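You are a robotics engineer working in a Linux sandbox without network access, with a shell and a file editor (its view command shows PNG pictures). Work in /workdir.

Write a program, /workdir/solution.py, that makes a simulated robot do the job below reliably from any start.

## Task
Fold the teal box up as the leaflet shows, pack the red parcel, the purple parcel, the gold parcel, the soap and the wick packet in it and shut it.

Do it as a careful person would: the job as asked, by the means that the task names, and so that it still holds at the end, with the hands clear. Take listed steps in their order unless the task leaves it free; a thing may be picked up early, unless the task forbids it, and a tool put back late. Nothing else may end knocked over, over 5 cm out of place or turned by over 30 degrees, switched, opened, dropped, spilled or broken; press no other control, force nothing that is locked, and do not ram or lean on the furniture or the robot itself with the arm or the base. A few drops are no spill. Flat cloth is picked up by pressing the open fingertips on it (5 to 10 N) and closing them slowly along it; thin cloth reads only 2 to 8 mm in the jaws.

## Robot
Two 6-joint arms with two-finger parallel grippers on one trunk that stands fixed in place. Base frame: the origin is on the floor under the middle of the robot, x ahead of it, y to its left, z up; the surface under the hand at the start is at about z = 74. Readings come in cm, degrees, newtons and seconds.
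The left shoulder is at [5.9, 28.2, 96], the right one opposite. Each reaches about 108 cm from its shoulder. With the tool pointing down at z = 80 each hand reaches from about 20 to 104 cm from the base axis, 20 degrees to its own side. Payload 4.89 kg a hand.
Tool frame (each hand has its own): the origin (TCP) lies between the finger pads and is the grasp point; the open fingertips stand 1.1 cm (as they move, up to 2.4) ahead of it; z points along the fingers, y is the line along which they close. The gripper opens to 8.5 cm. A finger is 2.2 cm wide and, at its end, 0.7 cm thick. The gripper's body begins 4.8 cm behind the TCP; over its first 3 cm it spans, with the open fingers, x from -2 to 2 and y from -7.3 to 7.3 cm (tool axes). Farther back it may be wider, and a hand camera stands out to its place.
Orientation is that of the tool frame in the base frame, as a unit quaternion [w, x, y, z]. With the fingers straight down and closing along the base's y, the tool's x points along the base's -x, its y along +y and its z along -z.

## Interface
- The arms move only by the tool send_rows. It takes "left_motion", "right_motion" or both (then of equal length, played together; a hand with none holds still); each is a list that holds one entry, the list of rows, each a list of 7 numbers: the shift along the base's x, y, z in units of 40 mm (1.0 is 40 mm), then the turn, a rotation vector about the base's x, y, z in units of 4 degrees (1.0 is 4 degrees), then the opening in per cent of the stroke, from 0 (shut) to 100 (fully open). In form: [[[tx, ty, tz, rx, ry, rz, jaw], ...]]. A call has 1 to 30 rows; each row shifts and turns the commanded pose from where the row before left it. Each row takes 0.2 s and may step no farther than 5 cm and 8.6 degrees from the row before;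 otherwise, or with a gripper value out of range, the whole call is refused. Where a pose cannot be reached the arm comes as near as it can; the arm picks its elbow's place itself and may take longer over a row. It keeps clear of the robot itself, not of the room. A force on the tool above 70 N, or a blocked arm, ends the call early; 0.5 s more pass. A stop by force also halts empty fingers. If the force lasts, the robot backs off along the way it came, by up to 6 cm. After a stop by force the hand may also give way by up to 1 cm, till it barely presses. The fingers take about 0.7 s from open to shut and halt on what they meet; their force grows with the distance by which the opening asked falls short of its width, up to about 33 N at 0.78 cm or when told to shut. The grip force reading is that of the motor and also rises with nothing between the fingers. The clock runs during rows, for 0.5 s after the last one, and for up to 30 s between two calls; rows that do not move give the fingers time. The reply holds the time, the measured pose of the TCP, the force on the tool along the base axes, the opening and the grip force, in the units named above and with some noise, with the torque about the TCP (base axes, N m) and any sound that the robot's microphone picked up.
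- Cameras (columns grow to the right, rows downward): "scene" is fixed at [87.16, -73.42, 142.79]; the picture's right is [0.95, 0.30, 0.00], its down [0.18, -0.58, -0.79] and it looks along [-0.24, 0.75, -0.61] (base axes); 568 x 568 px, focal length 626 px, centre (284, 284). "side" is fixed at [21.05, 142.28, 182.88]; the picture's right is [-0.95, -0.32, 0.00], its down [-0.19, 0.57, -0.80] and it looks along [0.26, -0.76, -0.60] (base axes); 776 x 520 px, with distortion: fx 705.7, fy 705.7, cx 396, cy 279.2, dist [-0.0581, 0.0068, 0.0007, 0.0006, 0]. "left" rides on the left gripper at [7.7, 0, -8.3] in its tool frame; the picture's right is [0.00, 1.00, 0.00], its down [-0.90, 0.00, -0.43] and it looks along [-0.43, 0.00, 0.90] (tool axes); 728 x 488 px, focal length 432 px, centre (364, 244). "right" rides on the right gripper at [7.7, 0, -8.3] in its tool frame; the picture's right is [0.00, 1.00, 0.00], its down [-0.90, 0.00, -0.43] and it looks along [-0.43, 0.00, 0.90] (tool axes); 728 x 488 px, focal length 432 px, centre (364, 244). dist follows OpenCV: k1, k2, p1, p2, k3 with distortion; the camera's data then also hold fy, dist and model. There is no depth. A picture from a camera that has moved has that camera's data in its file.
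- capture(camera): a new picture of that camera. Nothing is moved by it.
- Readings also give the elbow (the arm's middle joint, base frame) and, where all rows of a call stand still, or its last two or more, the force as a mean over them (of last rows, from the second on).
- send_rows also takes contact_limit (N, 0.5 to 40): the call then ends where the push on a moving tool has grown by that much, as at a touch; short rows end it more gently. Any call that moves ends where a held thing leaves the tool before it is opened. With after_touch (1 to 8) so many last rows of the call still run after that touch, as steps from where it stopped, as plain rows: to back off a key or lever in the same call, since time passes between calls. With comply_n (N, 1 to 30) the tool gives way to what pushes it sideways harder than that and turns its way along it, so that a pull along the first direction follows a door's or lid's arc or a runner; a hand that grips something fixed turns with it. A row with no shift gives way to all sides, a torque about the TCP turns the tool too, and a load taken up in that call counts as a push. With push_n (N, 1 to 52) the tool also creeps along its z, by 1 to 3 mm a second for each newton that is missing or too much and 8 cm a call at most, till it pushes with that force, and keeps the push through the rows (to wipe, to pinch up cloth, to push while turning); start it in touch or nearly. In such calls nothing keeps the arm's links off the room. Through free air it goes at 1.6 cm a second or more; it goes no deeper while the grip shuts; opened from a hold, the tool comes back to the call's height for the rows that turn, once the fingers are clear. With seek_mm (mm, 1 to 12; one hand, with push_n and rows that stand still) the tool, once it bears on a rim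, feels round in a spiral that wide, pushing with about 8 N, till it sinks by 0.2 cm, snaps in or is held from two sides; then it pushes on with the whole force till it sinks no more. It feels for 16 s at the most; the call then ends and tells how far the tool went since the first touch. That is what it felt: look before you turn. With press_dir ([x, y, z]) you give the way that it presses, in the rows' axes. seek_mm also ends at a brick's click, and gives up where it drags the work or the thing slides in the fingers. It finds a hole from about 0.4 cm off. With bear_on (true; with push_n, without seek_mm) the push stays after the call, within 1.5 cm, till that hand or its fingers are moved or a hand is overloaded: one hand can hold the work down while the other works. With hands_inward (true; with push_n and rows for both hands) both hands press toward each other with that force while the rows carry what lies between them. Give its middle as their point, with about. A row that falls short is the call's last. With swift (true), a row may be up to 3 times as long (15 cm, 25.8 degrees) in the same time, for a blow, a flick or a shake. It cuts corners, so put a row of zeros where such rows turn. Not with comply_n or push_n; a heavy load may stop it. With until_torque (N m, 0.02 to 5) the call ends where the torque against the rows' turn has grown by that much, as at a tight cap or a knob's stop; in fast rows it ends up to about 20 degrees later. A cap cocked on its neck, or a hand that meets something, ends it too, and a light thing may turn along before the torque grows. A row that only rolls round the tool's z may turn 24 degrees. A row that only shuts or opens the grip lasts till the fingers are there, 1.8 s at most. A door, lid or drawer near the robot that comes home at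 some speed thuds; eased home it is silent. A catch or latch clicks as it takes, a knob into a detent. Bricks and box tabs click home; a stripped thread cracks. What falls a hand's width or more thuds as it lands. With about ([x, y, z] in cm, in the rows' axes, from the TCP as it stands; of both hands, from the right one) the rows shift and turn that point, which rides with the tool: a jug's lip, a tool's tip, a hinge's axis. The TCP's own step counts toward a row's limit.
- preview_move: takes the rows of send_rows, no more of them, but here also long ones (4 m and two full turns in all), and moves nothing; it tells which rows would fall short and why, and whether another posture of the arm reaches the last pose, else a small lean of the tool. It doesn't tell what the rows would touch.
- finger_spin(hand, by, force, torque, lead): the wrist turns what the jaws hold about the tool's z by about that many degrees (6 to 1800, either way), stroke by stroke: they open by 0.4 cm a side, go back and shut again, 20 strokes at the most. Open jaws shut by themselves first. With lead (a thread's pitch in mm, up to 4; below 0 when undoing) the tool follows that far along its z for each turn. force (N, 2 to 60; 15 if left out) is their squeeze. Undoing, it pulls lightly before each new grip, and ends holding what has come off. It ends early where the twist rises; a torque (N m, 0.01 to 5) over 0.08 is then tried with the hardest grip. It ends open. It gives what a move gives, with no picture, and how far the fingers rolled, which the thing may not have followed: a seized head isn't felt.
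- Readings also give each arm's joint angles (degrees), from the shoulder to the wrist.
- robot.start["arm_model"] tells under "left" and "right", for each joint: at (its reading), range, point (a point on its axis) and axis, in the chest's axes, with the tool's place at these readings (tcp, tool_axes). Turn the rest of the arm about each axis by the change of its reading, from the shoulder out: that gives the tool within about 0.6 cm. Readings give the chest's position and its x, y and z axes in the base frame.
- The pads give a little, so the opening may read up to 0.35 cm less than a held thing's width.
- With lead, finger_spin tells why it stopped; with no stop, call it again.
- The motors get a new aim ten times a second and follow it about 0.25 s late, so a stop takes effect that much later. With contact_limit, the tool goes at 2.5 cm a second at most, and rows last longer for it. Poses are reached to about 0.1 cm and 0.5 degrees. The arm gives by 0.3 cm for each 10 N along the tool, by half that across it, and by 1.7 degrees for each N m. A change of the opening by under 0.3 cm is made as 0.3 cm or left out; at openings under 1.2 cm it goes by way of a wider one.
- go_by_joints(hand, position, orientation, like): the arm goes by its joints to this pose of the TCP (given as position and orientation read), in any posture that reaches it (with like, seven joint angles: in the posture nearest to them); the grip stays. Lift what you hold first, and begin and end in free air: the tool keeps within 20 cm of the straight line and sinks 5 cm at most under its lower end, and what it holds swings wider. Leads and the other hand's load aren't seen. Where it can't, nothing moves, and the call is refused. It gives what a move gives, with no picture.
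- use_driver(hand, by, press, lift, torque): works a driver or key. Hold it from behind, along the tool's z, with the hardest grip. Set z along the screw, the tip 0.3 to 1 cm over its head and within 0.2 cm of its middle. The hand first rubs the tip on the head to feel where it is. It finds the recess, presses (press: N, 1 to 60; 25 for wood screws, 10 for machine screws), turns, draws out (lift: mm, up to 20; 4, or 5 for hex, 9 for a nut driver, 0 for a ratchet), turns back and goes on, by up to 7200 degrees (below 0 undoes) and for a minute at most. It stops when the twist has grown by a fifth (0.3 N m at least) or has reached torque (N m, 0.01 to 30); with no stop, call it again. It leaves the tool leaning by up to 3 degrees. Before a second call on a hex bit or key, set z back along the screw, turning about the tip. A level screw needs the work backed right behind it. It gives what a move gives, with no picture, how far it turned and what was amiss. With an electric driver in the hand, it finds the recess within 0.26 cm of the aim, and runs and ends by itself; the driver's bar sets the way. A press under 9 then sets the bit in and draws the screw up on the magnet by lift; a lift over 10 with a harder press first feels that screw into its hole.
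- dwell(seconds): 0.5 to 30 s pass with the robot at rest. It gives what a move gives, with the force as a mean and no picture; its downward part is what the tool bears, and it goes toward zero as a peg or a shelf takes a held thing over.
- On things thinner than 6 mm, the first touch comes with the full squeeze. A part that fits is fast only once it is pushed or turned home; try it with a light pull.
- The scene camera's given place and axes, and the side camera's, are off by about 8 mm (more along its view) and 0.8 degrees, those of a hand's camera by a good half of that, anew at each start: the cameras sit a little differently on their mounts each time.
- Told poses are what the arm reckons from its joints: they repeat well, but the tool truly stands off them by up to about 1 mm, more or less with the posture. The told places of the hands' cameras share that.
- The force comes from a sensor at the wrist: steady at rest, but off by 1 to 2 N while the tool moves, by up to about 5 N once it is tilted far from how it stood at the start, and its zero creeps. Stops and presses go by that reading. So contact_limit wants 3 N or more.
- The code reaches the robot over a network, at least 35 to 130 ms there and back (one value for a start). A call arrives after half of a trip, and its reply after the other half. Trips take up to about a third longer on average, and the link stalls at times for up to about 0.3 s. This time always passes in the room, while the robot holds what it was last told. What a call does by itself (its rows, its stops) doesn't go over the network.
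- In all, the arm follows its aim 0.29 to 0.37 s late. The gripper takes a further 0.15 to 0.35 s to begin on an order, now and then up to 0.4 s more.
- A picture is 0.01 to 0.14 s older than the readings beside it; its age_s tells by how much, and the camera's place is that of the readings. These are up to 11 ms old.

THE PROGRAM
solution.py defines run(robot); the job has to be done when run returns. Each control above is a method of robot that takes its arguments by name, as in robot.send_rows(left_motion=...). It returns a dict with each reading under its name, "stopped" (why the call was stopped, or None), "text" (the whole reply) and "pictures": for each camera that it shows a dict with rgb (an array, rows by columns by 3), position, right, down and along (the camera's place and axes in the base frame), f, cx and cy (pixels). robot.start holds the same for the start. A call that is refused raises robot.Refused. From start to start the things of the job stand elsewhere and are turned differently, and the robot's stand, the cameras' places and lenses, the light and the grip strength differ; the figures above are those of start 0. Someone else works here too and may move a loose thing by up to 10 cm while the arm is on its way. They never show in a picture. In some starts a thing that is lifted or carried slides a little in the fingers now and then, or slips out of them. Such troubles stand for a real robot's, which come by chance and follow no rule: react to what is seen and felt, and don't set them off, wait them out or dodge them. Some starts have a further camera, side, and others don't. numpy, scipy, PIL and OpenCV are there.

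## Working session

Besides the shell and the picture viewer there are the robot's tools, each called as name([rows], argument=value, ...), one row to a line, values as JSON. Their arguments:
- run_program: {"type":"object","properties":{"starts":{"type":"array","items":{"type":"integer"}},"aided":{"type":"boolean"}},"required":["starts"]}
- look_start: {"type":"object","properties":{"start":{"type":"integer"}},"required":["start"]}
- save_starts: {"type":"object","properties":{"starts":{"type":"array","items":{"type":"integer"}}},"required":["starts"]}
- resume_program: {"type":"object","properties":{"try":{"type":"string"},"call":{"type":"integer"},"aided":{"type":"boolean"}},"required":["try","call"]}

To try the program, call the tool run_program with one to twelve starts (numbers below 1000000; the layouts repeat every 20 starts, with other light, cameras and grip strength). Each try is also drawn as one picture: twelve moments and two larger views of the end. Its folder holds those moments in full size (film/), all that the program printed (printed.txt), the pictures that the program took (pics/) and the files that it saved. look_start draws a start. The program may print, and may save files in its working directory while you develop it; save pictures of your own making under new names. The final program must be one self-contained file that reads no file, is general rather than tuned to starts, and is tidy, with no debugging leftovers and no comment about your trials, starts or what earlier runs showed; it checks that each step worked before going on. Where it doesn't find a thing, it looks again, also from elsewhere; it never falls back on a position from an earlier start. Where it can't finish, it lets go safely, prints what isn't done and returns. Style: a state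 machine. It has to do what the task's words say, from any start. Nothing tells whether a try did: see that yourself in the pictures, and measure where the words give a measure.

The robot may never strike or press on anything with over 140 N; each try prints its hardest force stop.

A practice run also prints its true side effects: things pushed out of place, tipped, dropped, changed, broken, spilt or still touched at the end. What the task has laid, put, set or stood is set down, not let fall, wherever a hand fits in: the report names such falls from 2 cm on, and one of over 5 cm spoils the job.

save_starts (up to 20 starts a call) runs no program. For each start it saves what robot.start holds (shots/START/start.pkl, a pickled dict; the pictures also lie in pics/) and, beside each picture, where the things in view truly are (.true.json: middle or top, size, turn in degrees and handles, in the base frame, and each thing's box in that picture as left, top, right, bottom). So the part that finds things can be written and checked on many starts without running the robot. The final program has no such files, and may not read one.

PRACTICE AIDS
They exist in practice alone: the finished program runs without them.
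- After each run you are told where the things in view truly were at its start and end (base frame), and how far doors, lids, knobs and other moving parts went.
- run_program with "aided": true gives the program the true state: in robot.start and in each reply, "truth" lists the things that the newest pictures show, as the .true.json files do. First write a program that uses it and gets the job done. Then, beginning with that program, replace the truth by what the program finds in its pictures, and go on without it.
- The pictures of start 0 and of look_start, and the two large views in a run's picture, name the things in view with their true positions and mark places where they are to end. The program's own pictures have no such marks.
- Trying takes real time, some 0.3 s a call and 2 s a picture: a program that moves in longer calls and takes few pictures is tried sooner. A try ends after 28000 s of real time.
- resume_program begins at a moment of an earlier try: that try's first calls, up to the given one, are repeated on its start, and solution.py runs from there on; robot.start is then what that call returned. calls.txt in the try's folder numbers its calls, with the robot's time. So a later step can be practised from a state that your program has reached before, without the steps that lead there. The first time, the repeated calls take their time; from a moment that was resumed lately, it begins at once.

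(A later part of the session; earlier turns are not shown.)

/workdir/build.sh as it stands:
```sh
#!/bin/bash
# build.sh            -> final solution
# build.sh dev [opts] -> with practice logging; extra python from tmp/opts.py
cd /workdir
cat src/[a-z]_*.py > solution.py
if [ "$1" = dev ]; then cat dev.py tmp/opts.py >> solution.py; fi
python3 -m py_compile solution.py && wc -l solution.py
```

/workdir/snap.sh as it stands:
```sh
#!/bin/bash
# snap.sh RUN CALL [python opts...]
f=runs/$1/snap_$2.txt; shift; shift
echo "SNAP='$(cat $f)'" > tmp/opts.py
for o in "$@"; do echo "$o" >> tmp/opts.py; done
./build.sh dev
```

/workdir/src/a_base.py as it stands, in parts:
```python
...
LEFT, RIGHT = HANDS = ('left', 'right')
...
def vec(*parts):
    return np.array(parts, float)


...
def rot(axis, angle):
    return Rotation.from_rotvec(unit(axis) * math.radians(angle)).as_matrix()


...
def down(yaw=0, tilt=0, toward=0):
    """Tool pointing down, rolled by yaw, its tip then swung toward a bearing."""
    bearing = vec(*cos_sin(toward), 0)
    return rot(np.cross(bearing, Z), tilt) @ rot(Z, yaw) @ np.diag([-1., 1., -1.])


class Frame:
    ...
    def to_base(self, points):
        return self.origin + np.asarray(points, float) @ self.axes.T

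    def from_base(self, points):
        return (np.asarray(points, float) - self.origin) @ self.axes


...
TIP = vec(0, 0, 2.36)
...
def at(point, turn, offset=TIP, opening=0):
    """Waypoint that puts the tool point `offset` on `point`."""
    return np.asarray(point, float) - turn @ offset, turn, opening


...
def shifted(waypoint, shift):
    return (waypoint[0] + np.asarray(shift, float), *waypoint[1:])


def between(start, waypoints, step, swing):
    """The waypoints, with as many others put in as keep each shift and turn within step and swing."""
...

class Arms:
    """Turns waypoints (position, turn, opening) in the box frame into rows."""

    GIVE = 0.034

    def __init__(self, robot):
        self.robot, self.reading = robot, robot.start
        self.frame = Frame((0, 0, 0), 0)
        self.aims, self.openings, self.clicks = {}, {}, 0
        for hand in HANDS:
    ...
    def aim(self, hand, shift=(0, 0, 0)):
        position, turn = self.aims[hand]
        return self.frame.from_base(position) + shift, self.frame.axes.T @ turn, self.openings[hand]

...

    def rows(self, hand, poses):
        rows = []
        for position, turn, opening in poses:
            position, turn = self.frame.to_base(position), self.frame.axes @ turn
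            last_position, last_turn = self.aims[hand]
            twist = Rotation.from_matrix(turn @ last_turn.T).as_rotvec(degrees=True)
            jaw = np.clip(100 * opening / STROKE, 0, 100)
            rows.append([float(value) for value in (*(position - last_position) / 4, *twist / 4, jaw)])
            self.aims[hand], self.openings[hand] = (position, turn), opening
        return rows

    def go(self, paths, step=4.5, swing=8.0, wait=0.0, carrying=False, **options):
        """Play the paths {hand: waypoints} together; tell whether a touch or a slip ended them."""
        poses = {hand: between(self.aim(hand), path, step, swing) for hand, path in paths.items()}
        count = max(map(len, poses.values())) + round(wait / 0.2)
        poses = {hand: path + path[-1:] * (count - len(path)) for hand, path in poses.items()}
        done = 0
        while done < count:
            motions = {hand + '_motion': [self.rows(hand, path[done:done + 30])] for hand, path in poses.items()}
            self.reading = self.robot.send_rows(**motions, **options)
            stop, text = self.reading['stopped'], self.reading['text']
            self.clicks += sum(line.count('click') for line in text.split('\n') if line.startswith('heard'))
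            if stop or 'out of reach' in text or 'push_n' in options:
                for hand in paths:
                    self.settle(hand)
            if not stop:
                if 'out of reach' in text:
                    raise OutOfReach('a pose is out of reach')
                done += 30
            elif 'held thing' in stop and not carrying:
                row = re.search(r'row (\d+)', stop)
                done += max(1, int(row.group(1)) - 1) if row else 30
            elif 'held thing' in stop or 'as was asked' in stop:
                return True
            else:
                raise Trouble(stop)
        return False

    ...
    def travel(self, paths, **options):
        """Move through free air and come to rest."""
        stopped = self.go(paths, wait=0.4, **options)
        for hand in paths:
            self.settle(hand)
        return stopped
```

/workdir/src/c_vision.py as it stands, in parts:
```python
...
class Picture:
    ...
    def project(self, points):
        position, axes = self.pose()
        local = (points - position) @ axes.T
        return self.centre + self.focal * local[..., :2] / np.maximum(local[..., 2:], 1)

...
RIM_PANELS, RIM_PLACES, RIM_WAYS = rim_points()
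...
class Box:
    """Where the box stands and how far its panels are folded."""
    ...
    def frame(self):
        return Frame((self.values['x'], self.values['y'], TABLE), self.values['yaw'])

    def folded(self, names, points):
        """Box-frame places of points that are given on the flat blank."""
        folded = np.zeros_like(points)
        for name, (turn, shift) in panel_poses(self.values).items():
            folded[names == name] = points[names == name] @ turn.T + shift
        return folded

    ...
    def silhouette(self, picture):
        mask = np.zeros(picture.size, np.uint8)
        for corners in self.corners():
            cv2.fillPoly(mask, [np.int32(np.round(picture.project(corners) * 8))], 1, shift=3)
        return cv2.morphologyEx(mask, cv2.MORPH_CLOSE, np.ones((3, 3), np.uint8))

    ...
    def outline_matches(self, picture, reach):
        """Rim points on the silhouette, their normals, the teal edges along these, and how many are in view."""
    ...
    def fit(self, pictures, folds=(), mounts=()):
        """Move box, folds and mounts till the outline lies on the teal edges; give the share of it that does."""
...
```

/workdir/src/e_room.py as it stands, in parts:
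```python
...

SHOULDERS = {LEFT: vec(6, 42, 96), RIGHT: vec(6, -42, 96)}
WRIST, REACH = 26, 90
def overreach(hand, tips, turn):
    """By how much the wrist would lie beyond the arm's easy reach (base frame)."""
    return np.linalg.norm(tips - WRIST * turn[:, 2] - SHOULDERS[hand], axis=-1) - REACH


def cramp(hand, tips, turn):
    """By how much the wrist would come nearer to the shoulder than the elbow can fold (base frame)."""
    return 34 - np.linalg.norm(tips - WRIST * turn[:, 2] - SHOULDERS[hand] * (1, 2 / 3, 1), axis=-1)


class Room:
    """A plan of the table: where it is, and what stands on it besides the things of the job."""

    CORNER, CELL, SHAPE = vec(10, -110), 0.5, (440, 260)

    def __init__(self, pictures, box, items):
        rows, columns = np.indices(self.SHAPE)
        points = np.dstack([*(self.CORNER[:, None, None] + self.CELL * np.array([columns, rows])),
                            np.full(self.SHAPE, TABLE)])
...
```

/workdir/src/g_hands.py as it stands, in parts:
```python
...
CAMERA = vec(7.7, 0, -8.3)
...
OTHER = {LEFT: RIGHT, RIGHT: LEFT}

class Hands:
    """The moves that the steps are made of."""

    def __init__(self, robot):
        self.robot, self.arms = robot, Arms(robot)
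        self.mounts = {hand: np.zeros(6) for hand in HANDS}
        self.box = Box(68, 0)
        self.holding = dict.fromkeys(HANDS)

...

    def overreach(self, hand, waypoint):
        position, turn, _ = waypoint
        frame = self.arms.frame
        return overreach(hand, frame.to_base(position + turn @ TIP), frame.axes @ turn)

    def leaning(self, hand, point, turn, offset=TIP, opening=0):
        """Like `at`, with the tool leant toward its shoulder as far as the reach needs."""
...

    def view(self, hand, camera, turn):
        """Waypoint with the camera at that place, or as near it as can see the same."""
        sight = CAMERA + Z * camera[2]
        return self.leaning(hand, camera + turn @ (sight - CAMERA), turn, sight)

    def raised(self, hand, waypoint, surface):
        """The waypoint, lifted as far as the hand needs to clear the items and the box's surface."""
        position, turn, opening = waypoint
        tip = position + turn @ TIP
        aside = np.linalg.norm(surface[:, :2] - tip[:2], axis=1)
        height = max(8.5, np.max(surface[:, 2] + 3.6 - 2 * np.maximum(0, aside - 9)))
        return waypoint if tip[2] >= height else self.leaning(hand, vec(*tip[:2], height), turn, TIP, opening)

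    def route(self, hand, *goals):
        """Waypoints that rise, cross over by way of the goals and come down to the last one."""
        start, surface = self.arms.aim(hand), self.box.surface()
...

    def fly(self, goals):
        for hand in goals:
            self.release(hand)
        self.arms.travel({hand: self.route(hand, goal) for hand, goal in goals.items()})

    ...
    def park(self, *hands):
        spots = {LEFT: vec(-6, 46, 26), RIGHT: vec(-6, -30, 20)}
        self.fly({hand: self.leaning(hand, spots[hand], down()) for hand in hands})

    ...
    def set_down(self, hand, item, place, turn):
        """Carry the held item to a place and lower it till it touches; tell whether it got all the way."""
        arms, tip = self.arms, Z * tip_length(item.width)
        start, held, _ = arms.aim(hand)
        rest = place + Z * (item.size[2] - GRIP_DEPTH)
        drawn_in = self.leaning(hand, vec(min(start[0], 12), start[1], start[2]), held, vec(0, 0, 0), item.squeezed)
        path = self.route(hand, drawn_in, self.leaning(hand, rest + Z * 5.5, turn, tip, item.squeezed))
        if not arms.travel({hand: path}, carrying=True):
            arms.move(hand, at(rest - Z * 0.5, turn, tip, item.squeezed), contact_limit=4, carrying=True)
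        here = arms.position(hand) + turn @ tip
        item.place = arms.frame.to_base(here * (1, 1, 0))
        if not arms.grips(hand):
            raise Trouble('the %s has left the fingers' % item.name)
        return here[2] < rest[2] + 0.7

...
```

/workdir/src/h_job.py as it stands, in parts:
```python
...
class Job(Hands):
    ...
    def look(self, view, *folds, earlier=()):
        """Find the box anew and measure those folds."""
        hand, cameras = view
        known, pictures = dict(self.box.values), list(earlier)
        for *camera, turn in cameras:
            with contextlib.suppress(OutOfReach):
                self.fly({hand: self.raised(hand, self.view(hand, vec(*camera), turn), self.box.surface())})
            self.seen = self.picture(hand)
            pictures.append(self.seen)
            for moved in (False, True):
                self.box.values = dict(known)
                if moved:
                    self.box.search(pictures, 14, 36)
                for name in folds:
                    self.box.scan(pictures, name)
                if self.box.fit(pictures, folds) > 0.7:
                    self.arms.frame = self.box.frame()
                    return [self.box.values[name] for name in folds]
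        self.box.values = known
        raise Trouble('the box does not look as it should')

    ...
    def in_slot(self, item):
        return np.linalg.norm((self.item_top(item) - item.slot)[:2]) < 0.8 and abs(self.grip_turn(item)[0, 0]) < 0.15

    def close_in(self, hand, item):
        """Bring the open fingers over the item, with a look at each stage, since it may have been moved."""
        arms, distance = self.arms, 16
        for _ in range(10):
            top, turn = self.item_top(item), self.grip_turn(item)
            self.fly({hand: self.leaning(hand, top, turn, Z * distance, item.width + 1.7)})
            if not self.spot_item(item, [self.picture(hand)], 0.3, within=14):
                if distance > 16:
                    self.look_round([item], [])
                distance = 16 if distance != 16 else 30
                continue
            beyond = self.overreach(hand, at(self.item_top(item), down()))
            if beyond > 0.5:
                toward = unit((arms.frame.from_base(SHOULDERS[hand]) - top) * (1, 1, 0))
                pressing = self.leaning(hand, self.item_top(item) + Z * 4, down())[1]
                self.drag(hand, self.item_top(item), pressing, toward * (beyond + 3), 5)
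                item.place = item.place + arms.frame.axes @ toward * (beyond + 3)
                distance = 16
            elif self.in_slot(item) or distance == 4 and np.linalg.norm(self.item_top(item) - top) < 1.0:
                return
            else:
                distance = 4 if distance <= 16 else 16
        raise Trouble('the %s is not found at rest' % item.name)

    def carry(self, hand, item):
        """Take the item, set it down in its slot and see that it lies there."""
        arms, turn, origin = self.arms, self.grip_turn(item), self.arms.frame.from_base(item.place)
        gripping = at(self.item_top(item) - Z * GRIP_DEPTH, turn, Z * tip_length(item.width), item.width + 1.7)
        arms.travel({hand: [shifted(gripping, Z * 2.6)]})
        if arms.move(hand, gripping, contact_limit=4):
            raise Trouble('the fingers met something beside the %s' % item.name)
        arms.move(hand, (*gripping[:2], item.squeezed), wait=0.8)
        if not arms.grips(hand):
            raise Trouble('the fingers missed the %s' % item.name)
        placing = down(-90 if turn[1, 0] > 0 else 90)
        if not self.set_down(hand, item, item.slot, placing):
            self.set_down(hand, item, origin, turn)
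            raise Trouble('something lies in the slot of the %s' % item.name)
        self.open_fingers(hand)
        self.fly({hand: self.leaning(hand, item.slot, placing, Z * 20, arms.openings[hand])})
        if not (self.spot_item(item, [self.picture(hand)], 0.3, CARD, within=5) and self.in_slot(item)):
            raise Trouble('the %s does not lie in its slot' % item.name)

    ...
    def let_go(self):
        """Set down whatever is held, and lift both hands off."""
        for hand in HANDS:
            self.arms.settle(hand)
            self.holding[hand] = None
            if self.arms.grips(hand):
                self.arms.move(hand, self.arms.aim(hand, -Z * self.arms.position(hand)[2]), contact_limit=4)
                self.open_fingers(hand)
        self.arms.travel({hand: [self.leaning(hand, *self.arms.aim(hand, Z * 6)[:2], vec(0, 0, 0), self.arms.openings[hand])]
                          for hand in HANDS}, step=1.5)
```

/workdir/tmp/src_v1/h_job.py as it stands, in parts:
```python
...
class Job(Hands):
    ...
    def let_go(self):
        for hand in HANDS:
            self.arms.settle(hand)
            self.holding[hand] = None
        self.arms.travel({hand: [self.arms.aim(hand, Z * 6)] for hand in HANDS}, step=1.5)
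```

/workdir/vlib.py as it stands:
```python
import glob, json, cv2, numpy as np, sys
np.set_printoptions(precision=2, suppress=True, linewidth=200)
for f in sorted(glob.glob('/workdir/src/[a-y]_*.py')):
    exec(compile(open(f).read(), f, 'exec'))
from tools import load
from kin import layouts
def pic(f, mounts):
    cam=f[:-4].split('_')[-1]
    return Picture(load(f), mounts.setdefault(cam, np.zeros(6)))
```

run_program(starts=[42], aided=true)

```text
start 42: the program ran to its end; ended at 277 s after 98 calls; force stops 0; side effects: gift pack is still touched; picture: runs/041_start42/film.png
truly, at the start (base frame, cm): teal box middle [78.1, -23.9, 74.1], turned 10.0 degrees; red parcel middle [62.9, -52.9, 75.7], turned 5.0 degrees; teal box inside top [78.1, -23.8, 74.3], turned 10.0 degrees; purple parcel middle [90.1, -50.3, 75.7], turned 111.0 degrees; gold parcel middle [63.0, 33.1, 75.7], turned 93.0 degrees; soap middle [73.8, -52.6, 75.5], turned -19.0 degrees; wick packet middle [64.0, 18.7, 75.5], turned 91.0 degrees; teal box left lid wing middle [60.3, -1.6, 74.1], turned to 0.0 degrees (shut 90.0, open 0.0); teal box lid middle [73.8, 0.4, 74.1], turned to 0.0 degrees (shut 90.0, open 0.0); teal box lid flap middle [71.8, 11.9, 74.1], turned to 0.0 degrees (shut 90.0, open 0.0); teal box left back ear middle [61.6, -14.1, 74.1], turned to 0.0 degrees (shut 90.0, open 0.0); teal box back wall middle [75.9, -11.5, 74.1], turned to -0.0 degrees (shut 90.0, open 0.0); teal box right lid wing middle [87.2, 3.1, 74.1], turned to 0.0 degrees (shut 90.0, open 0.0); teal box left front ear middle [65.9, -39.0, 74.1], turned to 0.0 degrees (shut 90.0, open 0.0); teal box left side middle [63.7, -26.5, 74.1], turned to 0.0 degrees (shut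 90.0, open 0.0); teal box right back ear middle [90.3, -9.0, 74.1], turned to 0.0 degrees (shut 90.0, open 0.0)
truly, at the end (base frame, cm): teal box middle [67.4, -25.4, 74.1], turned 11.0 degrees; red parcel middle [62.9, -52.9, 75.7], turned 5.0 degrees; teal box inside top [67.4, -25.2, 74.3], turned 11.0 degrees; purple parcel middle [90.1, -50.3, 75.7], turned 111.0 degrees; soap middle [73.8, -52.6, 75.5], turned -19.0 degrees; wick packet middle [64.0, 18.7, 75.5], turned 91.0 degrees; teal box right back ear middle [77.6, -10.6, 76.6], turned to -13.0 degrees (shut 90.0, open 0.0); teal box inner wall middle [69.2, -34.7, 76.7], turned to 97.5 degrees (shut 90.0, open 0.0); teal box wall top middle [69.3, -35.0, 79.1], turned to 81.6 degrees (shut 90.0, open 0.0); teal box front wall middle [69.3, -35.3, 76.6], turned to 89.5 degrees (shut 90.0, open 0.0); teal box left side middle [55.5, -27.7, 76.6], turned to 90.0 degrees (shut 90.0, open 0.0); teal box right side middle [79.4, -23.0, 76.6], turned to 88.8 degrees (shut 90.0, open 0.0); teal box left front ear middle [60.2, -36.8, 76.6], turned to 89.6 degrees (shut 90.0, open 0.0); teal box right front ear middle [78.4, -33.2, 76.7], turned to 89.6 degrees (shut 90.0, open 0.0); teal box back wall middle [65.0, -13.0, 74.1], turned to 0.1 degrees (shut 90.0, open 0.0); teal box right lid wing middle [76.0, 1.9, 74.2], turned to 0.0 degrees (shut 90.0, open 0.0)
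truly, parts that move: teal box left lid wing turns from 90 (shut) to 0 (open) degrees: 0 at the start, 0 to 0.2 on the way, 0.1 at the end; teal box lid turns from 90 (shut) to 0 (open) degrees: 0 at the start, 0 to 0.1 on the way, 0.1 at the end; teal box lid flap turns from 90 (shut) to 0 (open) degrees: 0 at the start, 0 to 0 on the way, 0 at the end; teal box left back ear turns from 90 (shut) to 0 (open) degrees: 0 at the start, -51.4 to 0.2 on the way, -27.3 at the end; teal box back wall turns from 90 (shut) to 0 (open) degrees: -0 at the start, -0.9 to 0.4 on the way, 0.1 at the end; teal box right lid wing turns from 90 (shut) to 0 (open) degrees: 0 at the start, 0 to 0 on the way, 0 at the end; teal box left front ear turns from 90 (shut) to 0 (open) degrees: 0 at the start, -51.4 to 150 on the way, 89.6 at the end; teal box left side turns from 90 (shut) to 0 (open) degrees: 0 at the start, -0.1 to 152.5 on the way, 90 at the end
== survey #0 t0
== fold_sides #9 t14
  look#12 r 78.1 -24.0 9.9 q0.97  err[0.01 0.13] 0.1 t0 
  drag left [-11.99   1.07   0.  ]
  look#19 r 67.1 -25.4 11.0 q1.00  err[0.03 0.02] -0.0 t0 
  look#25 r 67.1 -25.4 11.0 q0.94 [-0.  1.] err[-0.02  0.05] 0.0 t0 
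  edge -0.08
  edge -0.06
  look#47 r 67.4 -25.4 10.9 q0.99 [88. 92.] err[-0.04  0.08] 0.1 t0 fside=87 nside=91 ffear=-13 nfear=-27 fbear=-13 nbear=-27
== fold_front_ears #47 t129
  look#49 r 67.3 -25.4 10.9 q0.94  err[-0.02  0.08] 0.1 t0 fside=87 nside=91 ffear=-13 nfear=-27 fbear=-13 nbear=-27
  look#61 r 67.4 -25.5 10.9 q0.92  err[-0.03  0.19] 0.1 t0 fside=83 nside=86 ffear=88 fbear=-13 nbear=-27
  ear 88.0
  ear 89.0
== fold_front_wall #61 t182
  edge -0.15
== seat_front_wall #81 t236
  look#83 r 67.4 -25.4 11.0 q0.95 [90.] err[-0.02  0.14] -0.0 t0 top=78 inner=101 nbear=-27
    #85 ['heard: click, click']
== fold_back_ears #86 t249
  look#89 l 67.4 -25.3 11.1 q0.96  err[ 0.01 -0.11] -0.1 t0 top=82 fbear=-13 nbear=-27
  look#95 l 67.4 -25.3 11.1 q0.98  err[ 0.02 -0.12] -0.1 t0 top=82 inner=98 fbear=-13
    #96 ['left hand out of reach, approached as far as the arm can: row 19 (row 19: joint 3 at its end (1 is at the shoulder); short by 0.4 cm and 2.0 degrees)']
!! #96 a pose is out of reach
    top=82 inner=98 fbear=-13
Not done, from "fold_back_ears" on: a pose is out of reach
END t276 top=82 inner=98 fbear=-13
```

```bash
cd /workdir && python3 - <<'E'
import re
p='src/e_room.py'; s=open(p).read()
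a=s.index("SHOULDERS ="); b=s.index("class Room:")
reach=s[a:b]; s=s[:a]+s[b:]
open(p,'w').write(s)
reach=reach.replace("return 34 -","return 32 -")
p='src/a_base.py'; s=open(p).read()
s=s.replace("class Arms:\n","# --------------------------------------------------------------------- the arms\n\n"+reach+"class Arms:\n")
s=s.replace('''    def rows(self''','''    def leaning(self, hand, waypoint, pivot=TIP):
        """The waypoint, leant about a tool point toward the shoulder as far as the reach needs."""
        position, turn, opening = waypoint
        point = position + turn @ pivot
        axis = np.cross(point - self.frame.from_base(SHOULDERS[hand]), Z)
        for _ in range(40):
            if overreach(hand, self.frame.to_base(position + turn @ TIP), self.frame.axes @ turn) < 0:
                break
            position, turn, _ = at(point, rot(axis, 1) @ turn, pivot)
        return position, turn, opening

    def poses(self, hand, path, step, swing):
        path = [self.leaning(hand, waypoint) for waypoint in between(self.aim(hand), path, step, swing)]
        return between(self.aim(hand), path, 4.9, 8.5)

    def rows(self''')
s=s.replace("between(self.aim(hand), path, step, swing) for hand, path in paths.items()","self.poses(hand, path, step, swing) for hand, path in paths.items()")
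open(p,'w').write(s)

p='src/g_hands.py'; s=open(p).read()
a=s.index("    def overreach(self"); b=s.index("    def fly(self")
s=s[:a]+'''    def view(self, hand, camera, turn):
        """Waypoint with the camera at that place, or as near it as can see the same."""
        return self.arms.leaning(hand, at(camera, turn, CAMERA), CAMERA + Z * camera[2])

    def hover(self, hand, point, turn, distance, opening):
        return self.arms.leaning(hand, at(point, turn, Z * distance, opening), Z * distance)

    def route(self, hand, *goals):
        """Waypoints that rise, cross over by way of the goals and come down to the last one."""
        start, surface = self.arms.aim(hand), self.box.surface()
        if start[1][:, 0] @ goals[0][1][:, 0] < -0.4:
            goals = ((start[0] + goals[0][0]) / 2, down(), goals[0][2]), *goals
        return [raised(waypoint, surface) for waypoint in (start, *between(start, goals, 4, 7))] + [goals[-1]]

'''+s[b:]
s=s.replace('''class Hands:''','''def raised(waypoint, surface):
    """The waypoint, lifted as far as the hand needs to clear the items and the box's surface."""
    tip = waypoint[0] + waypoint[1] @ TIP
    aside = np.linalg.norm(surface[:, :2] - tip[:2], axis=1)
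    height = max(8.5, tip[2], np.max(surface[:, 2] + 3.6 - 2 * np.maximum(0, aside - 9)))
    return shifted(waypoint, Z * (height - tip[2]))


class Hands:''')
s=s.replace("{hand: self.leaning(hand, spots[hand], down()) for","{hand: at(spots[hand], down()) for")
s=s.replace("""        drawn_in = self.leaning(hand, vec(min(start[0], 12), start[1], start[2]), held, vec(0, 0, 0), item.squeezed)
        path = self.route(hand, drawn_in, self.leaning(hand, rest + Z * 5.5, turn, tip, item.squeezed))
""","""        drawn_in = vec(min(start[0], 12), *start[1:]), held, item.squeezed
        path = self.route(hand, drawn_in, at(rest + Z * 5.5, turn, tip, item.squeezed))
""")
open(p,'w').write(s)

p='src/h_job.py'; s=open(p).read()
s=s.replace("self.raised(hand, self.view(hand, vec(*camera), turn), self.box.surface())","raised(self.view(hand, vec(*camera), turn), self.box.surface())")
s=s.replace("self.leaning(hand, top, turn, Z * distance, item.width + 1.7)","self.hover(hand, top, turn, distance, item.width + 1.7)")
s=s.replace("self.leaning(hand, item.slot, placing, Z * 20, arms.openings[hand])","self.hover(hand, item.slot, placing, 20, arms.openings[hand])")
a=s.index("                continue\n            beyond"); b=s.index("            elif self.in_slot(item) or")
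s=s[:a]+s[b:]
s=s.replace("arms, distance = self.arms, 16","distance = 16")
s=s.replace("""        self.arms.travel({hand: [self.leaning(hand, *self.arms.aim(hand, Z * 6)[:2], vec(0, 0, 0), self.arms.openings[hand])]
                          for hand in HANDS}, step=1.5)""","""        self.arms.travel({hand: [self.arms.aim(hand, Z * 6)] for hand in HANDS}, step=1.5)""")
open(p,'w').write(s)
E
grep -n "self.leaning\|self.overreach" src/[gh]*.py; bash fakeall.sh | grep -v '^\['; ./snap.sh 041_start42 86 "MAX_FAIL=1; TRACE=('shut_lid',)"
```

```text
0 631 222 157 fold_sides:[-4. -1.]  
1 627 216 145  
2 637 222 149 fold_sides:[-11.  -1.]  
3 631 222 154 fold_sides:[-1.  2.]  
4 631 222 145 fold_sides:[-3.  2.]  
5 638 222 153 fold_sides:[-10.   4.]  
6 641 222 152 fold_sides:[-0.  9.]  
7 648 228 152 fold_sides:[-0.  2.] fold_back_ears:[  5. -10.]  
8 624 216 141  
9 625 216 146  
10 635 222 138 fold_sides:[-6. -3.]  
11 633 222 129 fold_sides:[-4. -1.]  
12 631 222 140 fold_sides:[-2. -1.]  
13 623 216 143  
14 626 216 148  
15 635 222 157 fold_back_ears:[-3. -4.]  
16 635 222 160 fold_sides:[-0.  3.]  
17 626 216 147  
18 636 222 157 fold_back_ears:[3. 2.]  
19 619 216 149  
1377 solution.py
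```

resume_program(try="041_start42", call=86, aided=true)

```text
start 42: the program ran to its end; ended at 590 s after 135 calls; force stops 1, the hardest at 96 N; side effects: gift pack lid is still touched; picture: runs/042_start42/film.png
truly, at the start (base frame, cm): teal box middle [78.1, -23.9, 74.1], turned 10.0 degrees; red parcel middle [62.9, -52.9, 75.7], turned 5.0 degrees; teal box inside top [78.1, -23.8, 74.3], turned 10.0 degrees; purple parcel middle [90.1, -50.3, 75.7], turned 111.0 degrees; gold parcel middle [63.0, 33.1, 75.7], turned 93.0 degrees; soap middle [73.8, -52.6, 75.5], turned -19.0 degrees; wick packet middle [64.0, 18.7, 75.5], turned 91.0 degrees; teal box left lid wing middle [60.3, -1.6, 74.1], turned to 0.0 degrees (shut 90.0, open 0.0); teal box lid middle [73.8, 0.4, 74.1], turned to 0.0 degrees (shut 90.0, open 0.0); teal box lid flap middle [71.8, 11.9, 74.1], turned to 0.0 degrees (shut 90.0, open 0.0); teal box left back ear middle [61.6, -14.1, 74.1], turned to 0.0 degrees (shut 90.0, open 0.0); teal box back wall middle [75.9, -11.5, 74.1], turned to -0.0 degrees (shut 90.0, open 0.0); teal box right lid wing middle [87.2, 3.1, 74.1], turned to 0.0 degrees (shut 90.0, open 0.0); teal box left front ear middle [65.9, -39.0, 74.1], turned to 0.0 degrees (shut 90.0, open 0.0); teal box left side middle [63.7, -26.5, 74.1], turned to 0.0 degrees (shut 90.0, open 0.0); teal box right back ear middle [90.3, -9.0, 74.1], turned to 0.0 degrees (shut 90.0, open 0.0)
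truly, at the end (base frame, cm): teal box middle [64.9, -25.5, 74.1], turned 11.0 degrees; red parcel middle [72.4, -26.5, 76.0], turned -79.0 degrees; teal box inside top [64.9, -25.3, 74.3], turned 11.0 degrees; purple parcel middle [65.4, -27.8, 76.0], turned 101.0 degrees; gold parcel middle [58.6, -29.2, 76.0], turned 102.0 degrees; soap middle [68.4, -19.2, 75.8], turned 11.0 degrees; wick packet middle [59.5, -20.9, 75.8], turned 11.0 degrees; teal box lid middle [60.1, -1.2, 74.1], turned to -0.0 degrees (shut 90.0, open 0.0); teal box back wall middle [62.4, -13.1, 74.1], turned to 0.0 degrees (shut 90.0, open 0.0); teal box right lid wing middle [71.1, 1.3, 76.1], turned to 100.2 degrees (shut 90.0, open 0.0); teal box left lid wing middle [46.6, -3.6, 74.2], turned to 0.1 degrees (shut 90.0, open 0.0); teal box lid flap middle [57.8, 10.2, 74.2], turned to 1.3 degrees (shut 90.0, open 0.0); teal box left back ear middle [53.8, -18.0, 76.6], turned to 96.9 degrees (shut 90.0, open 0.0); teal box right back ear middle [72.3, -14.3, 76.7], turned to 96.1 degrees (shut 90.0, open 0.0); teal box left side middle [53.0, -27.9, 76.6], turned to 89.9 degrees (shut 90.0, open 0.0); teal box right side middle [76.9, -23.1, 76.6], turned to 88.8 degrees (shut 90.0, open 0.0)
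truly, parts that move: teal box left lid wing turns from 90 (shut) to 0 (open) degrees: 0 at the start, 0 to 0.2 on the way, 0.1 at the end; teal box lid turns from 90 (shut) to 0 (open) degrees: 0 at the start, -2.8 to 10.6 on the way, -0 at the end; teal box lid flap turns from 90 (shut) to 0 (open) degrees: 0 at the start, 0 to 2 on the way, 1.3 at the end; teal box left back ear turns from 90 (shut) to 0 (open) degrees: 0 at the start, -51.4 to 163.9 on the way, 96.9 at the end; teal box back wall turns from 90 (shut) to 0 (open) degrees: -0 at the start, -0.9 to 90.7 on the way, 0 at the end; teal box right lid wing turns from 90 (shut) to 0 (open) degrees: 0 at the start, 0 to 169.3 on the way, 100.2 at the end; teal box left front ear turns from 90 (shut) to 0 (open) degrees: 0 at the start, -51.4 to 150 on the way, 89.6 at the end; teal box left side turns from 90 (shut) to 0 (open) degrees: 0 at the start, -0.1 to 152.5 on the way, 89.9 at the end
== fold_back_ears #86 t0
  look#89 l 67.4 -25.3 11.1 q0.96  err[ 0.02 -0.1 ] -0.1 t0 top=82 fbear=-13 nbear=-27
  drag right [-1.96  0.38  0.  ]
  look#96 l 65.5 -25.3 10.5 q0.99  err[-0.02 -0.09] 0.5 t0 top=82 inner=98 fbear=-13 nbear=-27
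  look#102 l 65.5 -25.3 10.6 q0.97  err[-0.06 -0.06] 0.4 t0 top=82 inner=98 fbear=-13
  look#114 l 65.5 -25.3 10.5 q0.96  err[ 0.08 -0.1 ] 0.5 t0 top=82 inner=98 nbear=97
  ear 97.5
  ear 98.0
== raise_back_wall #114 t336
  look#116 l 65.6 -25.3 10.7 q0.99 [0.] err[ 0.02 -0.09] 0.3 t0 top=82 inner=98 nbear=97
  edge -0.14
  look#129 l 65.7 -25.8 10.2 q0.79 [32.] err[0.01 0.29] -0.2 t0 flap=1 back=33 top=82 inner=97
== pack #129 t378
  grip True 4.88 5.2
== pack #144 t410
  grip True 4.84 6.4
== pack #158 t438
  grip True 4.88 5.7
== pack #172 t470
  grip True 6.47 16.9
== pack #186 t499
  grip True 6.44 8.0
== fold_lid_edges #200 t528
  look#203 r 65.6 -25.6 10.1 q0.88  err[-0.02  0.1 ] -0.1 t0 flap=1 top=82 inner=97 fbear=96
  look#209 l 65.6 -25.5 10.4 q0.99 [ 0.  1. -2.] err[-0.03 -0.04] -0.4 t0 flap=1 fbear=96 nbear=97
  edge -0.12
    #219 stopped in row 8 (left hand): the force on the tool passed its limit at 96 N (the readings are from after the stop) (hand on the other arm); the commanded pose is now the
!! #219 stopped in row 8 (left hand): the force on the tool passed its limit at 96 N (the readings are from after the stop) (hand on the other arm); the commanded pose is now the measured one
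    fwing=100 flap=1 fbear=96 nbear=97
Not done, from "fold_lid_edges" on: stopped in row 8 (left hand): the force on the tool passed its limit at 96 N (the readings are from after the stop) (hand on the other arm); the commanded pose is now the measured one
END t590 fwing=100 flap=1 fbear=96 nbear=97
```

```bash
cd /workdir && python3 - <<'E'
p='src/g_hands.py'; s=open(p).read()
s=s.replace('''        """Waypoints that rise, cross over by way of the goals and come down to the last one."""
        start, surface = self.arms.aim(hand), self.box.surface()
        if start[1][:, 0] @ goals[0][1][:, 0] < -0.4:
            goals = ((start[0] + goals[0][0]) / 2, down(), goals[0][2]), *goals
''','''        """Waypoints that rise, pass round the other hand and by the goals, and come down to the last one."""
        start, surface, held = self.arms.aim(hand), self.box.surface(), self.holding[OTHER[hand]]
        middle, (_, turn, opening) = (start[0] + goals[0][0]) / 2, goals[0]
        if held is not None and start[0][0] * goals[0][0][0] < -25:
            middle[:2] = 0, held[1] + (17 if hand == LEFT else -14)
            goals = (middle, turn, opening), *goals
        elif start[1][:, 0] @ turn[:, 0] < -0.4:
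            goals = (middle, down(), opening), *goals
''')
open(p,'w').write(s)
E
./snap.sh 042_start42 200 "MAX_FAIL=1; TRACE=('shut_lid',)"
```

```text
1381 solution.py
```

resume_program(try="042_start42", call=200, aided=true)

```text
start 42: the program ran to its end; ended at 785 s after 106 calls; force stops 0; side effects: none; picture: runs/043_start42/film.png
truly, at the start (base frame, cm): teal box middle [78.1, -23.9, 74.1], turned 10.0 degrees; red parcel middle [62.9, -52.9, 75.7], turned 5.0 degrees; teal box inside top [78.1, -23.8, 74.3], turned 10.0 degrees; purple parcel middle [90.1, -50.3, 75.7], turned 111.0 degrees; gold parcel middle [63.0, 33.1, 75.7], turned 93.0 degrees; soap middle [73.8, -52.6, 75.5], turned -19.0 degrees; wick packet middle [64.0, 18.7, 75.5], turned 91.0 degrees; teal box left lid wing middle [60.3, -1.6, 74.1], turned to 0.0 degrees (shut 90.0, open 0.0); teal box lid middle [73.8, 0.4, 74.1], turned to 0.0 degrees (shut 90.0, open 0.0); teal box lid flap middle [71.8, 11.9, 74.1], turned to 0.0 degrees (shut 90.0, open 0.0); teal box left back ear middle [61.6, -14.1, 74.1], turned to 0.0 degrees (shut 90.0, open 0.0); teal box back wall middle [75.9, -11.5, 74.1], turned to -0.0 degrees (shut 90.0, open 0.0); teal box right lid wing middle [87.2, 3.1, 74.1], turned to 0.0 degrees (shut 90.0, open 0.0); teal box left front ear middle [65.9, -39.0, 74.1], turned to 0.0 degrees (shut 90.0, open 0.0); teal box left side middle [63.7, -26.5, 74.1], turned to 0.0 degrees (shut 90.0, open 0.0); teal box right back ear middle [90.3, -9.0, 74.1], turned to 0.0 degrees (shut 90.0, open 0.0)
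truly, at the end (base frame, cm): teal box middle [65.9, -26.9, 74.1], turned 7.0 degrees; red parcel middle [73.3, -28.4, 76.0], turned -83.0 degrees; teal box inside top [65.9, -26.7, 74.3], turned 7.0 degrees; purple parcel middle [66.3, -29.3, 76.0], turned 97.0 degrees; gold parcel middle [59.3, -30.1, 76.0], turned 98.0 degrees; soap middle [69.8, -20.8, 75.8], turned 7.0 degrees; wick packet middle [60.8, -21.9, 75.8], turned 7.0 degrees; teal box wall top middle [67.2, -36.7, 79.1], turned to 82.3 degrees (shut 90.0, open 0.0); teal box inner wall middle [67.1, -36.3, 76.7], turned to 96.8 degrees (shut 90.0, open 0.0); teal box front wall middle [67.2, -37.0, 76.6], turned to 89.5 degrees (shut 90.0, open 0.0); teal box lid flap middle [67.0, -35.5, 76.6], turned to 102.7 degrees (shut 90.0, open 0.0); teal box lid middle [65.9, -26.5, 78.8], turned to 90.9 degrees (shut 90.0, open 0.0); teal box right lid wing middle [77.2, -25.3, 76.9], turned to 100.5 degrees (shut 90.0, open 0.0); teal box right side middle [78.0, -25.3, 76.6], turned to 89.5 degrees (shut 90.0, open 0.0); teal box left lid wing middle [54.2, -28.3, 76.8], turned to 87.8 degrees (shut 90.0, open 0.0); teal box left side middle [53.9, -28.5, 76.6], turned to 89.5 degrees (shut 90.0, open 0.0)
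truly, parts that move: teal box left lid wing turns from 90 (shut) to 0 (open) degrees: 0 at the start, -1.2 to 94.1 on the way, 87.8 at the end; teal box lid turns from 90 (shut) to 0 (open) degrees: 0 at the start, -2.8 to 90.9 on the way, 90.9 at the end; teal box lid flap turns from 90 (shut) to 0 (open) degrees: 0 at the start, 0 to 172 on the way, 102.7 at the end; teal box left back ear turns from 90 (shut) to 0 (open) degrees: 0 at the start, -27.3 to 163.9 on the way, 96.7 at the end; teal box back wall turns from 90 (shut) to 0 (open) degrees: -0 at the start, -0.2 to 90.7 on the way, 90.7 at the end; teal box right lid wing turns from 90 (shut) to 0 (open) degrees: 0 at the start, 0 to 170.1 on the way, 100.5 at the end; teal box left front ear turns from 90 (shut) to 0 (open) degrees: 0 at the start, 0 to 89.6 on the way, 89.6 at the end; teal box left side turns from 90 (shut) to 0 (open) degrees: 0 at the start, 0 to 90 on the way, 89.5 at the end
103
  #264 l[12.1  9.7 22.1]F[-0.1  0.5  1.6] box[ 0.1 -0.1] 0 t0 fwing=101 flap=103 lid=6
  #266 l[12.1  3.9 20.3]F[0.2 2.  0.6] box[ 0.1 -0.1] 0 t0 fwing=101 flap=103 lid=27
  #268 l[10.9  3.9 20.3]F[1.1 0.2 1.6] box[ 0.1 -0.1] 0 t0 fwing=101 flap=103 lid=27
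  #270 r[  0.  -10.2  10. ]F[ 0.2 -0.7  0. ] box[ 0.1 -0.1] 0 t0 fwing=101 flap=103 lid=27
  #272 r[  0.  -11.3  24.7]F[ 0.2 -0.7  0.7] box[ 0.1 -0.1] 0 t0 fwing=101 flap=103 lid=27 back=91
  look#273 r 65.7 -26.0 9.6 q0.99  err[-0.03  0.12] 0.4 t0 fwing=101 flap=103 lid=27 back=91 top=82 inner=97 fbear=96
  #275 r[-17.9  -7.9  25.6]F[ 0.1 -0.3  1.9] box[-0.   0.1] 0 t0 fwing=101 nwing=41 flap=103 lid=27 back=91
  look#276 r 65.9 -26.0 9.7 q0.91 [28. 41.] err[-0.16  0.14] 0.3 t0 fwing=101 nwing=41 flap=103 lid=27 back=91 top=82 inner=97 fbear=96
  #278 l[10.8  3.9 20.3]F[-0.3  0.9  1.3] box[-0.1  0. ] -1 t0 fwing=101 nwing=41 flap=103 lid=27 back=91
  #280 r[-16.4   3.9  20. ]F[ 0.  -0.2  1.9] box[-0.1  0. ] -1 t0 fwing=101 nwing=41 flap=103 lid=27 back=91
  #282 r[-13.7   0.5  18.3]F[-8.6  0.3  4.6] box[ 0.4 -0.1] 1 t0 fwing=101 nwing=90 flap=103 lid=29
  #284 l[11.4  2.2 18.9]F[ 7.8 -0.4  0.7] r[-13.6  -1.   16.9]F[-6.8  0.1  4.5] box[ 0.4 -0.1] 2 t0 fwing=101 nwing=91 flap=103 lid=36
  #286 l[11.6  0.5 17.8]F[5.8 0.3 1.2] r[-13.6  -2.2  15.2]F[-5.8  1.3  4.3] box[ 0.5 -0.3] 1 t1 fwing=101 nwing=92 flap=103 lid=43
  #288 l[12.  -1.1 16.5]F[ 6.5 -0.   2.4] r[-13.6  -3.3  13.4]F[-5.6  1.   4.2] box[ 0.3 -0.6] -1 t0 fwing=101 nwing=94 flap=103 lid=50
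  #290 r[-17.3 -19.9  18.9]F[0.5 0.4 1.5] box[ 0.1 -0.6] -1 t0 fwing=101 flap=103 lid=50
  #292 r[-17.5 -21.2  19.3]F[ 0.1 -0.3  1.4] box[ 0.1 -0.6] -1 t0 fwing=101 flap=103 lid=50 back=91
  #294 l[ 0.  -0.8 14.4]F[0.7 0.4 1.3] box[-0.1 -0.9] -3 t0 fwing=100 nwing=86 flap=103 lid=58 back=91
  #296 l[ 0.  -2.8  7.5]F[1.9 0.1 5.2] box[-0.1 -0.9] -3 t0 fwing=100 nwing=88 flap=103 lid=91 back=91
  #298 l[-0.  -2.8  7.5]F[2.  0.  4.6] box[-0.1 -0.9] -3 t0 fwing=100 nwing=88 flap=103 lid=91 back=91
  #300 l[-0.  -2.9 10.7]F[ 0.  -0.3  0.9] box[-0.1 -0.9] -3 t0 fwing=100 nwing=88 flap=103 lid=91 back=91
  #302 l[-6.  45.9 28.4]F[-0.4  0.6 -0.2] box[-0.1 -0.9] -3 t0 nwing=88 flap=103 lid=91
  #304 r[ -0.  -11.3  19.7]F[ 0.1 -0.5  0.7] box[-0.1 -0.9] -3 t0 fwing=100 nwing=88 flap=103 lid=91
  look#305 r 66.0 -27.0 7.3 q0.73 [90.] err[-0.06  0.09] -0.3 t0 fwing=100 nwing=88 flap=103 lid=91 top=82 inner=97
END t783 fwing=100 nwing=88 flap=103 lid=91 top=82 inner=97
```

```bash
cd /workdir && head -22 runs/043_start42/printed.txt | cut -c1-150; ls runs/043_start42/pics/*right.png | tail -3; ls runs/043_start42/snap*; cat > tmp/ov.py <<'E'
import sys; sys.path.insert(0,'/workdir')
from vlib import *
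import pickle,zlib,base64
def snap(f): return pickle.loads(zlib.decompress(base64.b64decode(open(f).read())))
def overlay(b,p):
    im=np.uint8(p.rgb).copy()
    found,normals,edges,n=b.outline_matches(p,4)
    places=b.frame().to_base(b.folded(RIM_PANELS,RIM_PLACES)); px=p.project(places)
    sil=b.silhouette(p)
    cv2.drawContours(im,cv2.findContours(sil,cv2.RETR_LIST,cv2.CHAIN_APPROX_NONE)[0],-1,(255,0,0),1)
    for e in edges: cv2.circle(im,tuple(np.int32(e)),2,(255,255,0),-1)
    print('in view',n,'found',len(edges))
    return im
def show(ims,scale=1):
    im=np.hstack(ims); cv2.imwrite('/workdir/tmp/s.png',cv2.resize(im,None,fx=scale,fy=scale)[...,::-1])
E
```

```text
== fold_lid_edges #200 t0
  look#203 r 65.7 -25.6 10.1 q0.99  err[-0.05  0.1 ] -0.1 t0 flap=1 top=82 inner=97 fbear=96 nbear=97
  look#209 l 65.6 -25.4 10.4 q0.99 [ 0.  1. -2.] err[-0.06 -0.04] -0.4 t0 flap=1 fbear=96 nbear=97
  edge -0.14
  edge -0.14
  edge -0.11
  look#238 l 65.5 -25.7 9.8 q0.97 [101.  45. 104.] err[ 0.2  -0.04] 0.2 t0 fwing=101 nwing=41 flap=103 fbear=96 nbear=97
== bring_lid_up #238 t643
  look#242 r 65.7 -25.8 9.9 q1.00  err[-0.06  0.09] 0.1 t0 flap=103 top=82 inner=97 fbear=96 nbear=97
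  look#248 l 65.5 -25.7 10.0 q0.95 [-0.] err[ 0.12 -0.05] -0.0 t0 flap=103 top=82 inner=97 fbear=96 nbear=97
  edge 0.02
  look#260 l 65.6 -25.8 9.8 q0.92 [36.] err[ 0.12 -0.09] 0.2 t0 fwing=101 flap=103 top=82 inner=97 nbear=97
== shut_lid #260 t705
  #262 l[12.1 35.5 14. ]F[ 0.4 -0.1  0.6] box[ 0.1 -0.1] 0 t0 fwing=101 flap=103
  #264 l[12.1  9.7 22.1]F[-0.1  0.5  1.6] box[ 0.1 -0.1] 0 t0 fwing=101 flap=103 lid=6
  #266 l[12.1  3.9 20.3]F[0.2 2.  0.6] box[ 0.1 -0.1] 0 t0 fwing=101 flap=103 lid=27
  #268 l[10.9  3.9 20.3]F[1.1 0.2 1.6] box[ 0.1 -0.1] 0 t0 fwing=101 flap=103 lid=27
  #270 r[  0.  -10.2  10. ]F[ 0.2 -0.7  0. ] box[ 0.1 -0.1] 0 t0 fwing=101 flap=103 lid=27
  #272 r[  0.  -11.3  24.7]F[ 0.2 -0.7  0.7] box[ 0.1 -0.1] 0 t0 fwing=101 flap=103 lid=27 back=91
  look#273 r 65.7 -26.0 9.6 q0.99  err[-0.03  0.12] 0.4 t0 fwing=101 flap=103 lid=27 back=91 top=82 inner=97 fbear=96
  #275 r[-17.9  -7.9  25.6]F[ 0.1 -0.3  1.9] box[-0.   0.1] 0 t0 fwing=101 nwing=41 flap=103 lid=27 back=91
  look#276 r 65.9 -26.0 9.7 q0.91 [28. 41.] err[-0.16  0.14] 0.3 t0 fwing=101 nwing=41 flap=103 lid=27 back=91 top=82 inner=97 fbear=96
runs/043_start42/pics/322_right.png
runs/043_start42/pics/325_right.png
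runs/043_start42/pics/354_right.png
runs/043_start42/snap_200.txt
runs/043_start42/snap_238.txt
runs/043_start42/snap_260.txt
```

```bash
cd /workdir && cat > tmp/t2.py <<'E'
from ov import *
d=snap('runs/043_start42/snap_260.txt'); ims=[]
b=Box(0,0); b.values=dict(d['box']); b.values.update({'back':90,'lid':90,'near wing':90})
p=pic('runs/043_start42/pics/354_right.png',d['mounts'])
print(b.fit([p],['lid']),{k:round(float(v),1) for k,v in b.values.items() if v}); ims.append(overlay(b,p))
d=snap('runs/042_start42/snap_129.txt'); b.values=dict(d['box'])
import glob
f=[f for f in sorted(glob.glob('runs/042_start42/pics/*left.png'))]; print(f[:8])
p=pic(f[5],d['mounts']); print(b.fit([p],['back']),{k:round(float(v),1) for k,v in b.values.items() if v}); ims.append(overlay(b,p))
show(ims)
E
PYTHONPATH=tmp python3 tmp/t2.py
```

```text
Traceback (most recent call last):
  File "/workdir/tmp/t2.py", line 1, in <module>
    from ov import *
  File "/workdir/tmp/ov.py", line 2, in <module>
    from vlib import *
  File "/workdir/vlib.py", line 1, in <module>
    import glob, json, cv2, numpy as np, sys
ModuleNotFoundError: No module named 'cv2'
```

View /workdir/tmp/s.png

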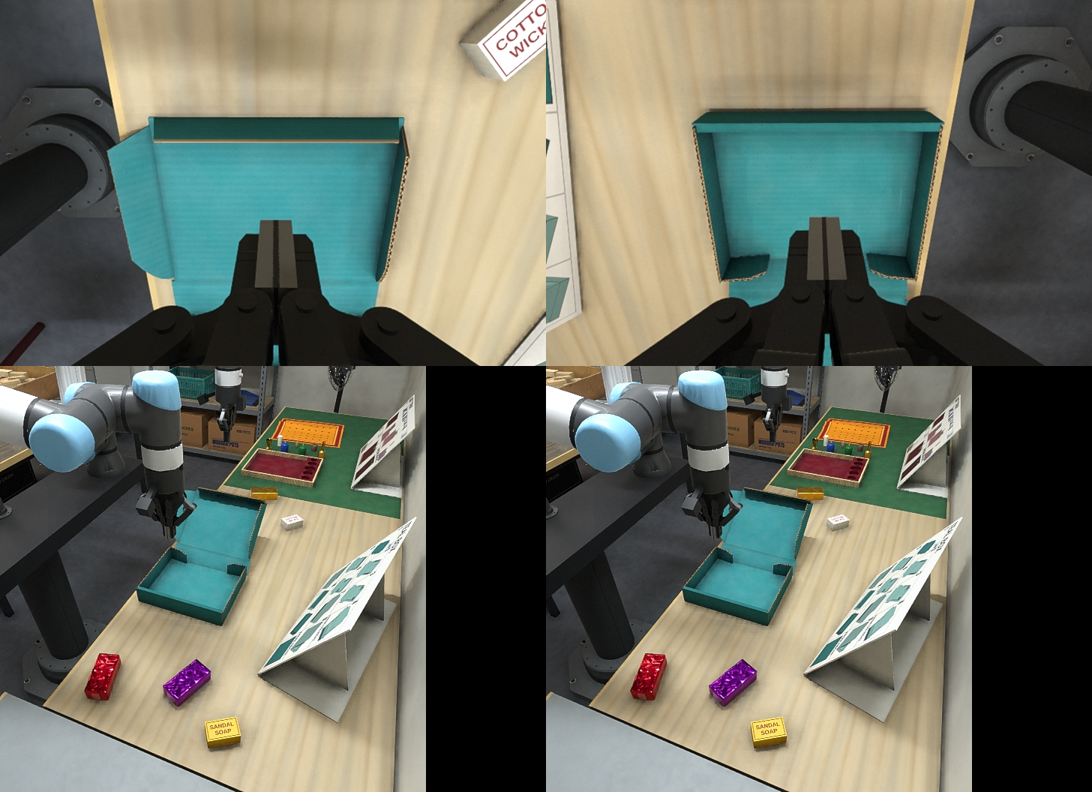

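```bash
cd /workdir && python3 tmp/t2.py
```

```text
0.7652582159624414 {'x': 66.0, 'y': -27.0, 'yaw': 7.3, 'front': 89.7, 'top': 90.0, 'inner': 90.0, 'back': 90.3, 'lid': 90.0, 'flap': 105.0, 'far side': 90.3, 'far front ear': 90.2, 'far back ear': 90.1, 'far wing': 98.9, 'near side': 90.1, 'near front ear': 90.2, 'near back ear': 89.9, 'near wing': 90.0}
in view 208 found 164
['runs/042_start42/pics/118_left.png', 'runs/042_start42/pics/126_left.png', 'runs/042_start42/pics/133_left.png', 'runs/042_start42/pics/148_left.png', 'runs/042_start42/pics/150_left.png', 'runs/042_start42/pics/165_left.png', 'runs/042_start42/pics/200_left.png', 'runs/042_start42/pics/202_left.png']
0.9025974025974026 {'x': 65.5, 'y': -25.5, 'yaw': 10.2, 'front': 90.1, 'top': 90.0, 'inner': 90.0, 'back': 32.4, 'far side': 88.6, 'far front ear': 90.2, 'far back ear': 90.1, 'near side': 89.9, 'near front ear': 90.2, 'near back ear': 89.9}
in view 153 found 150
```

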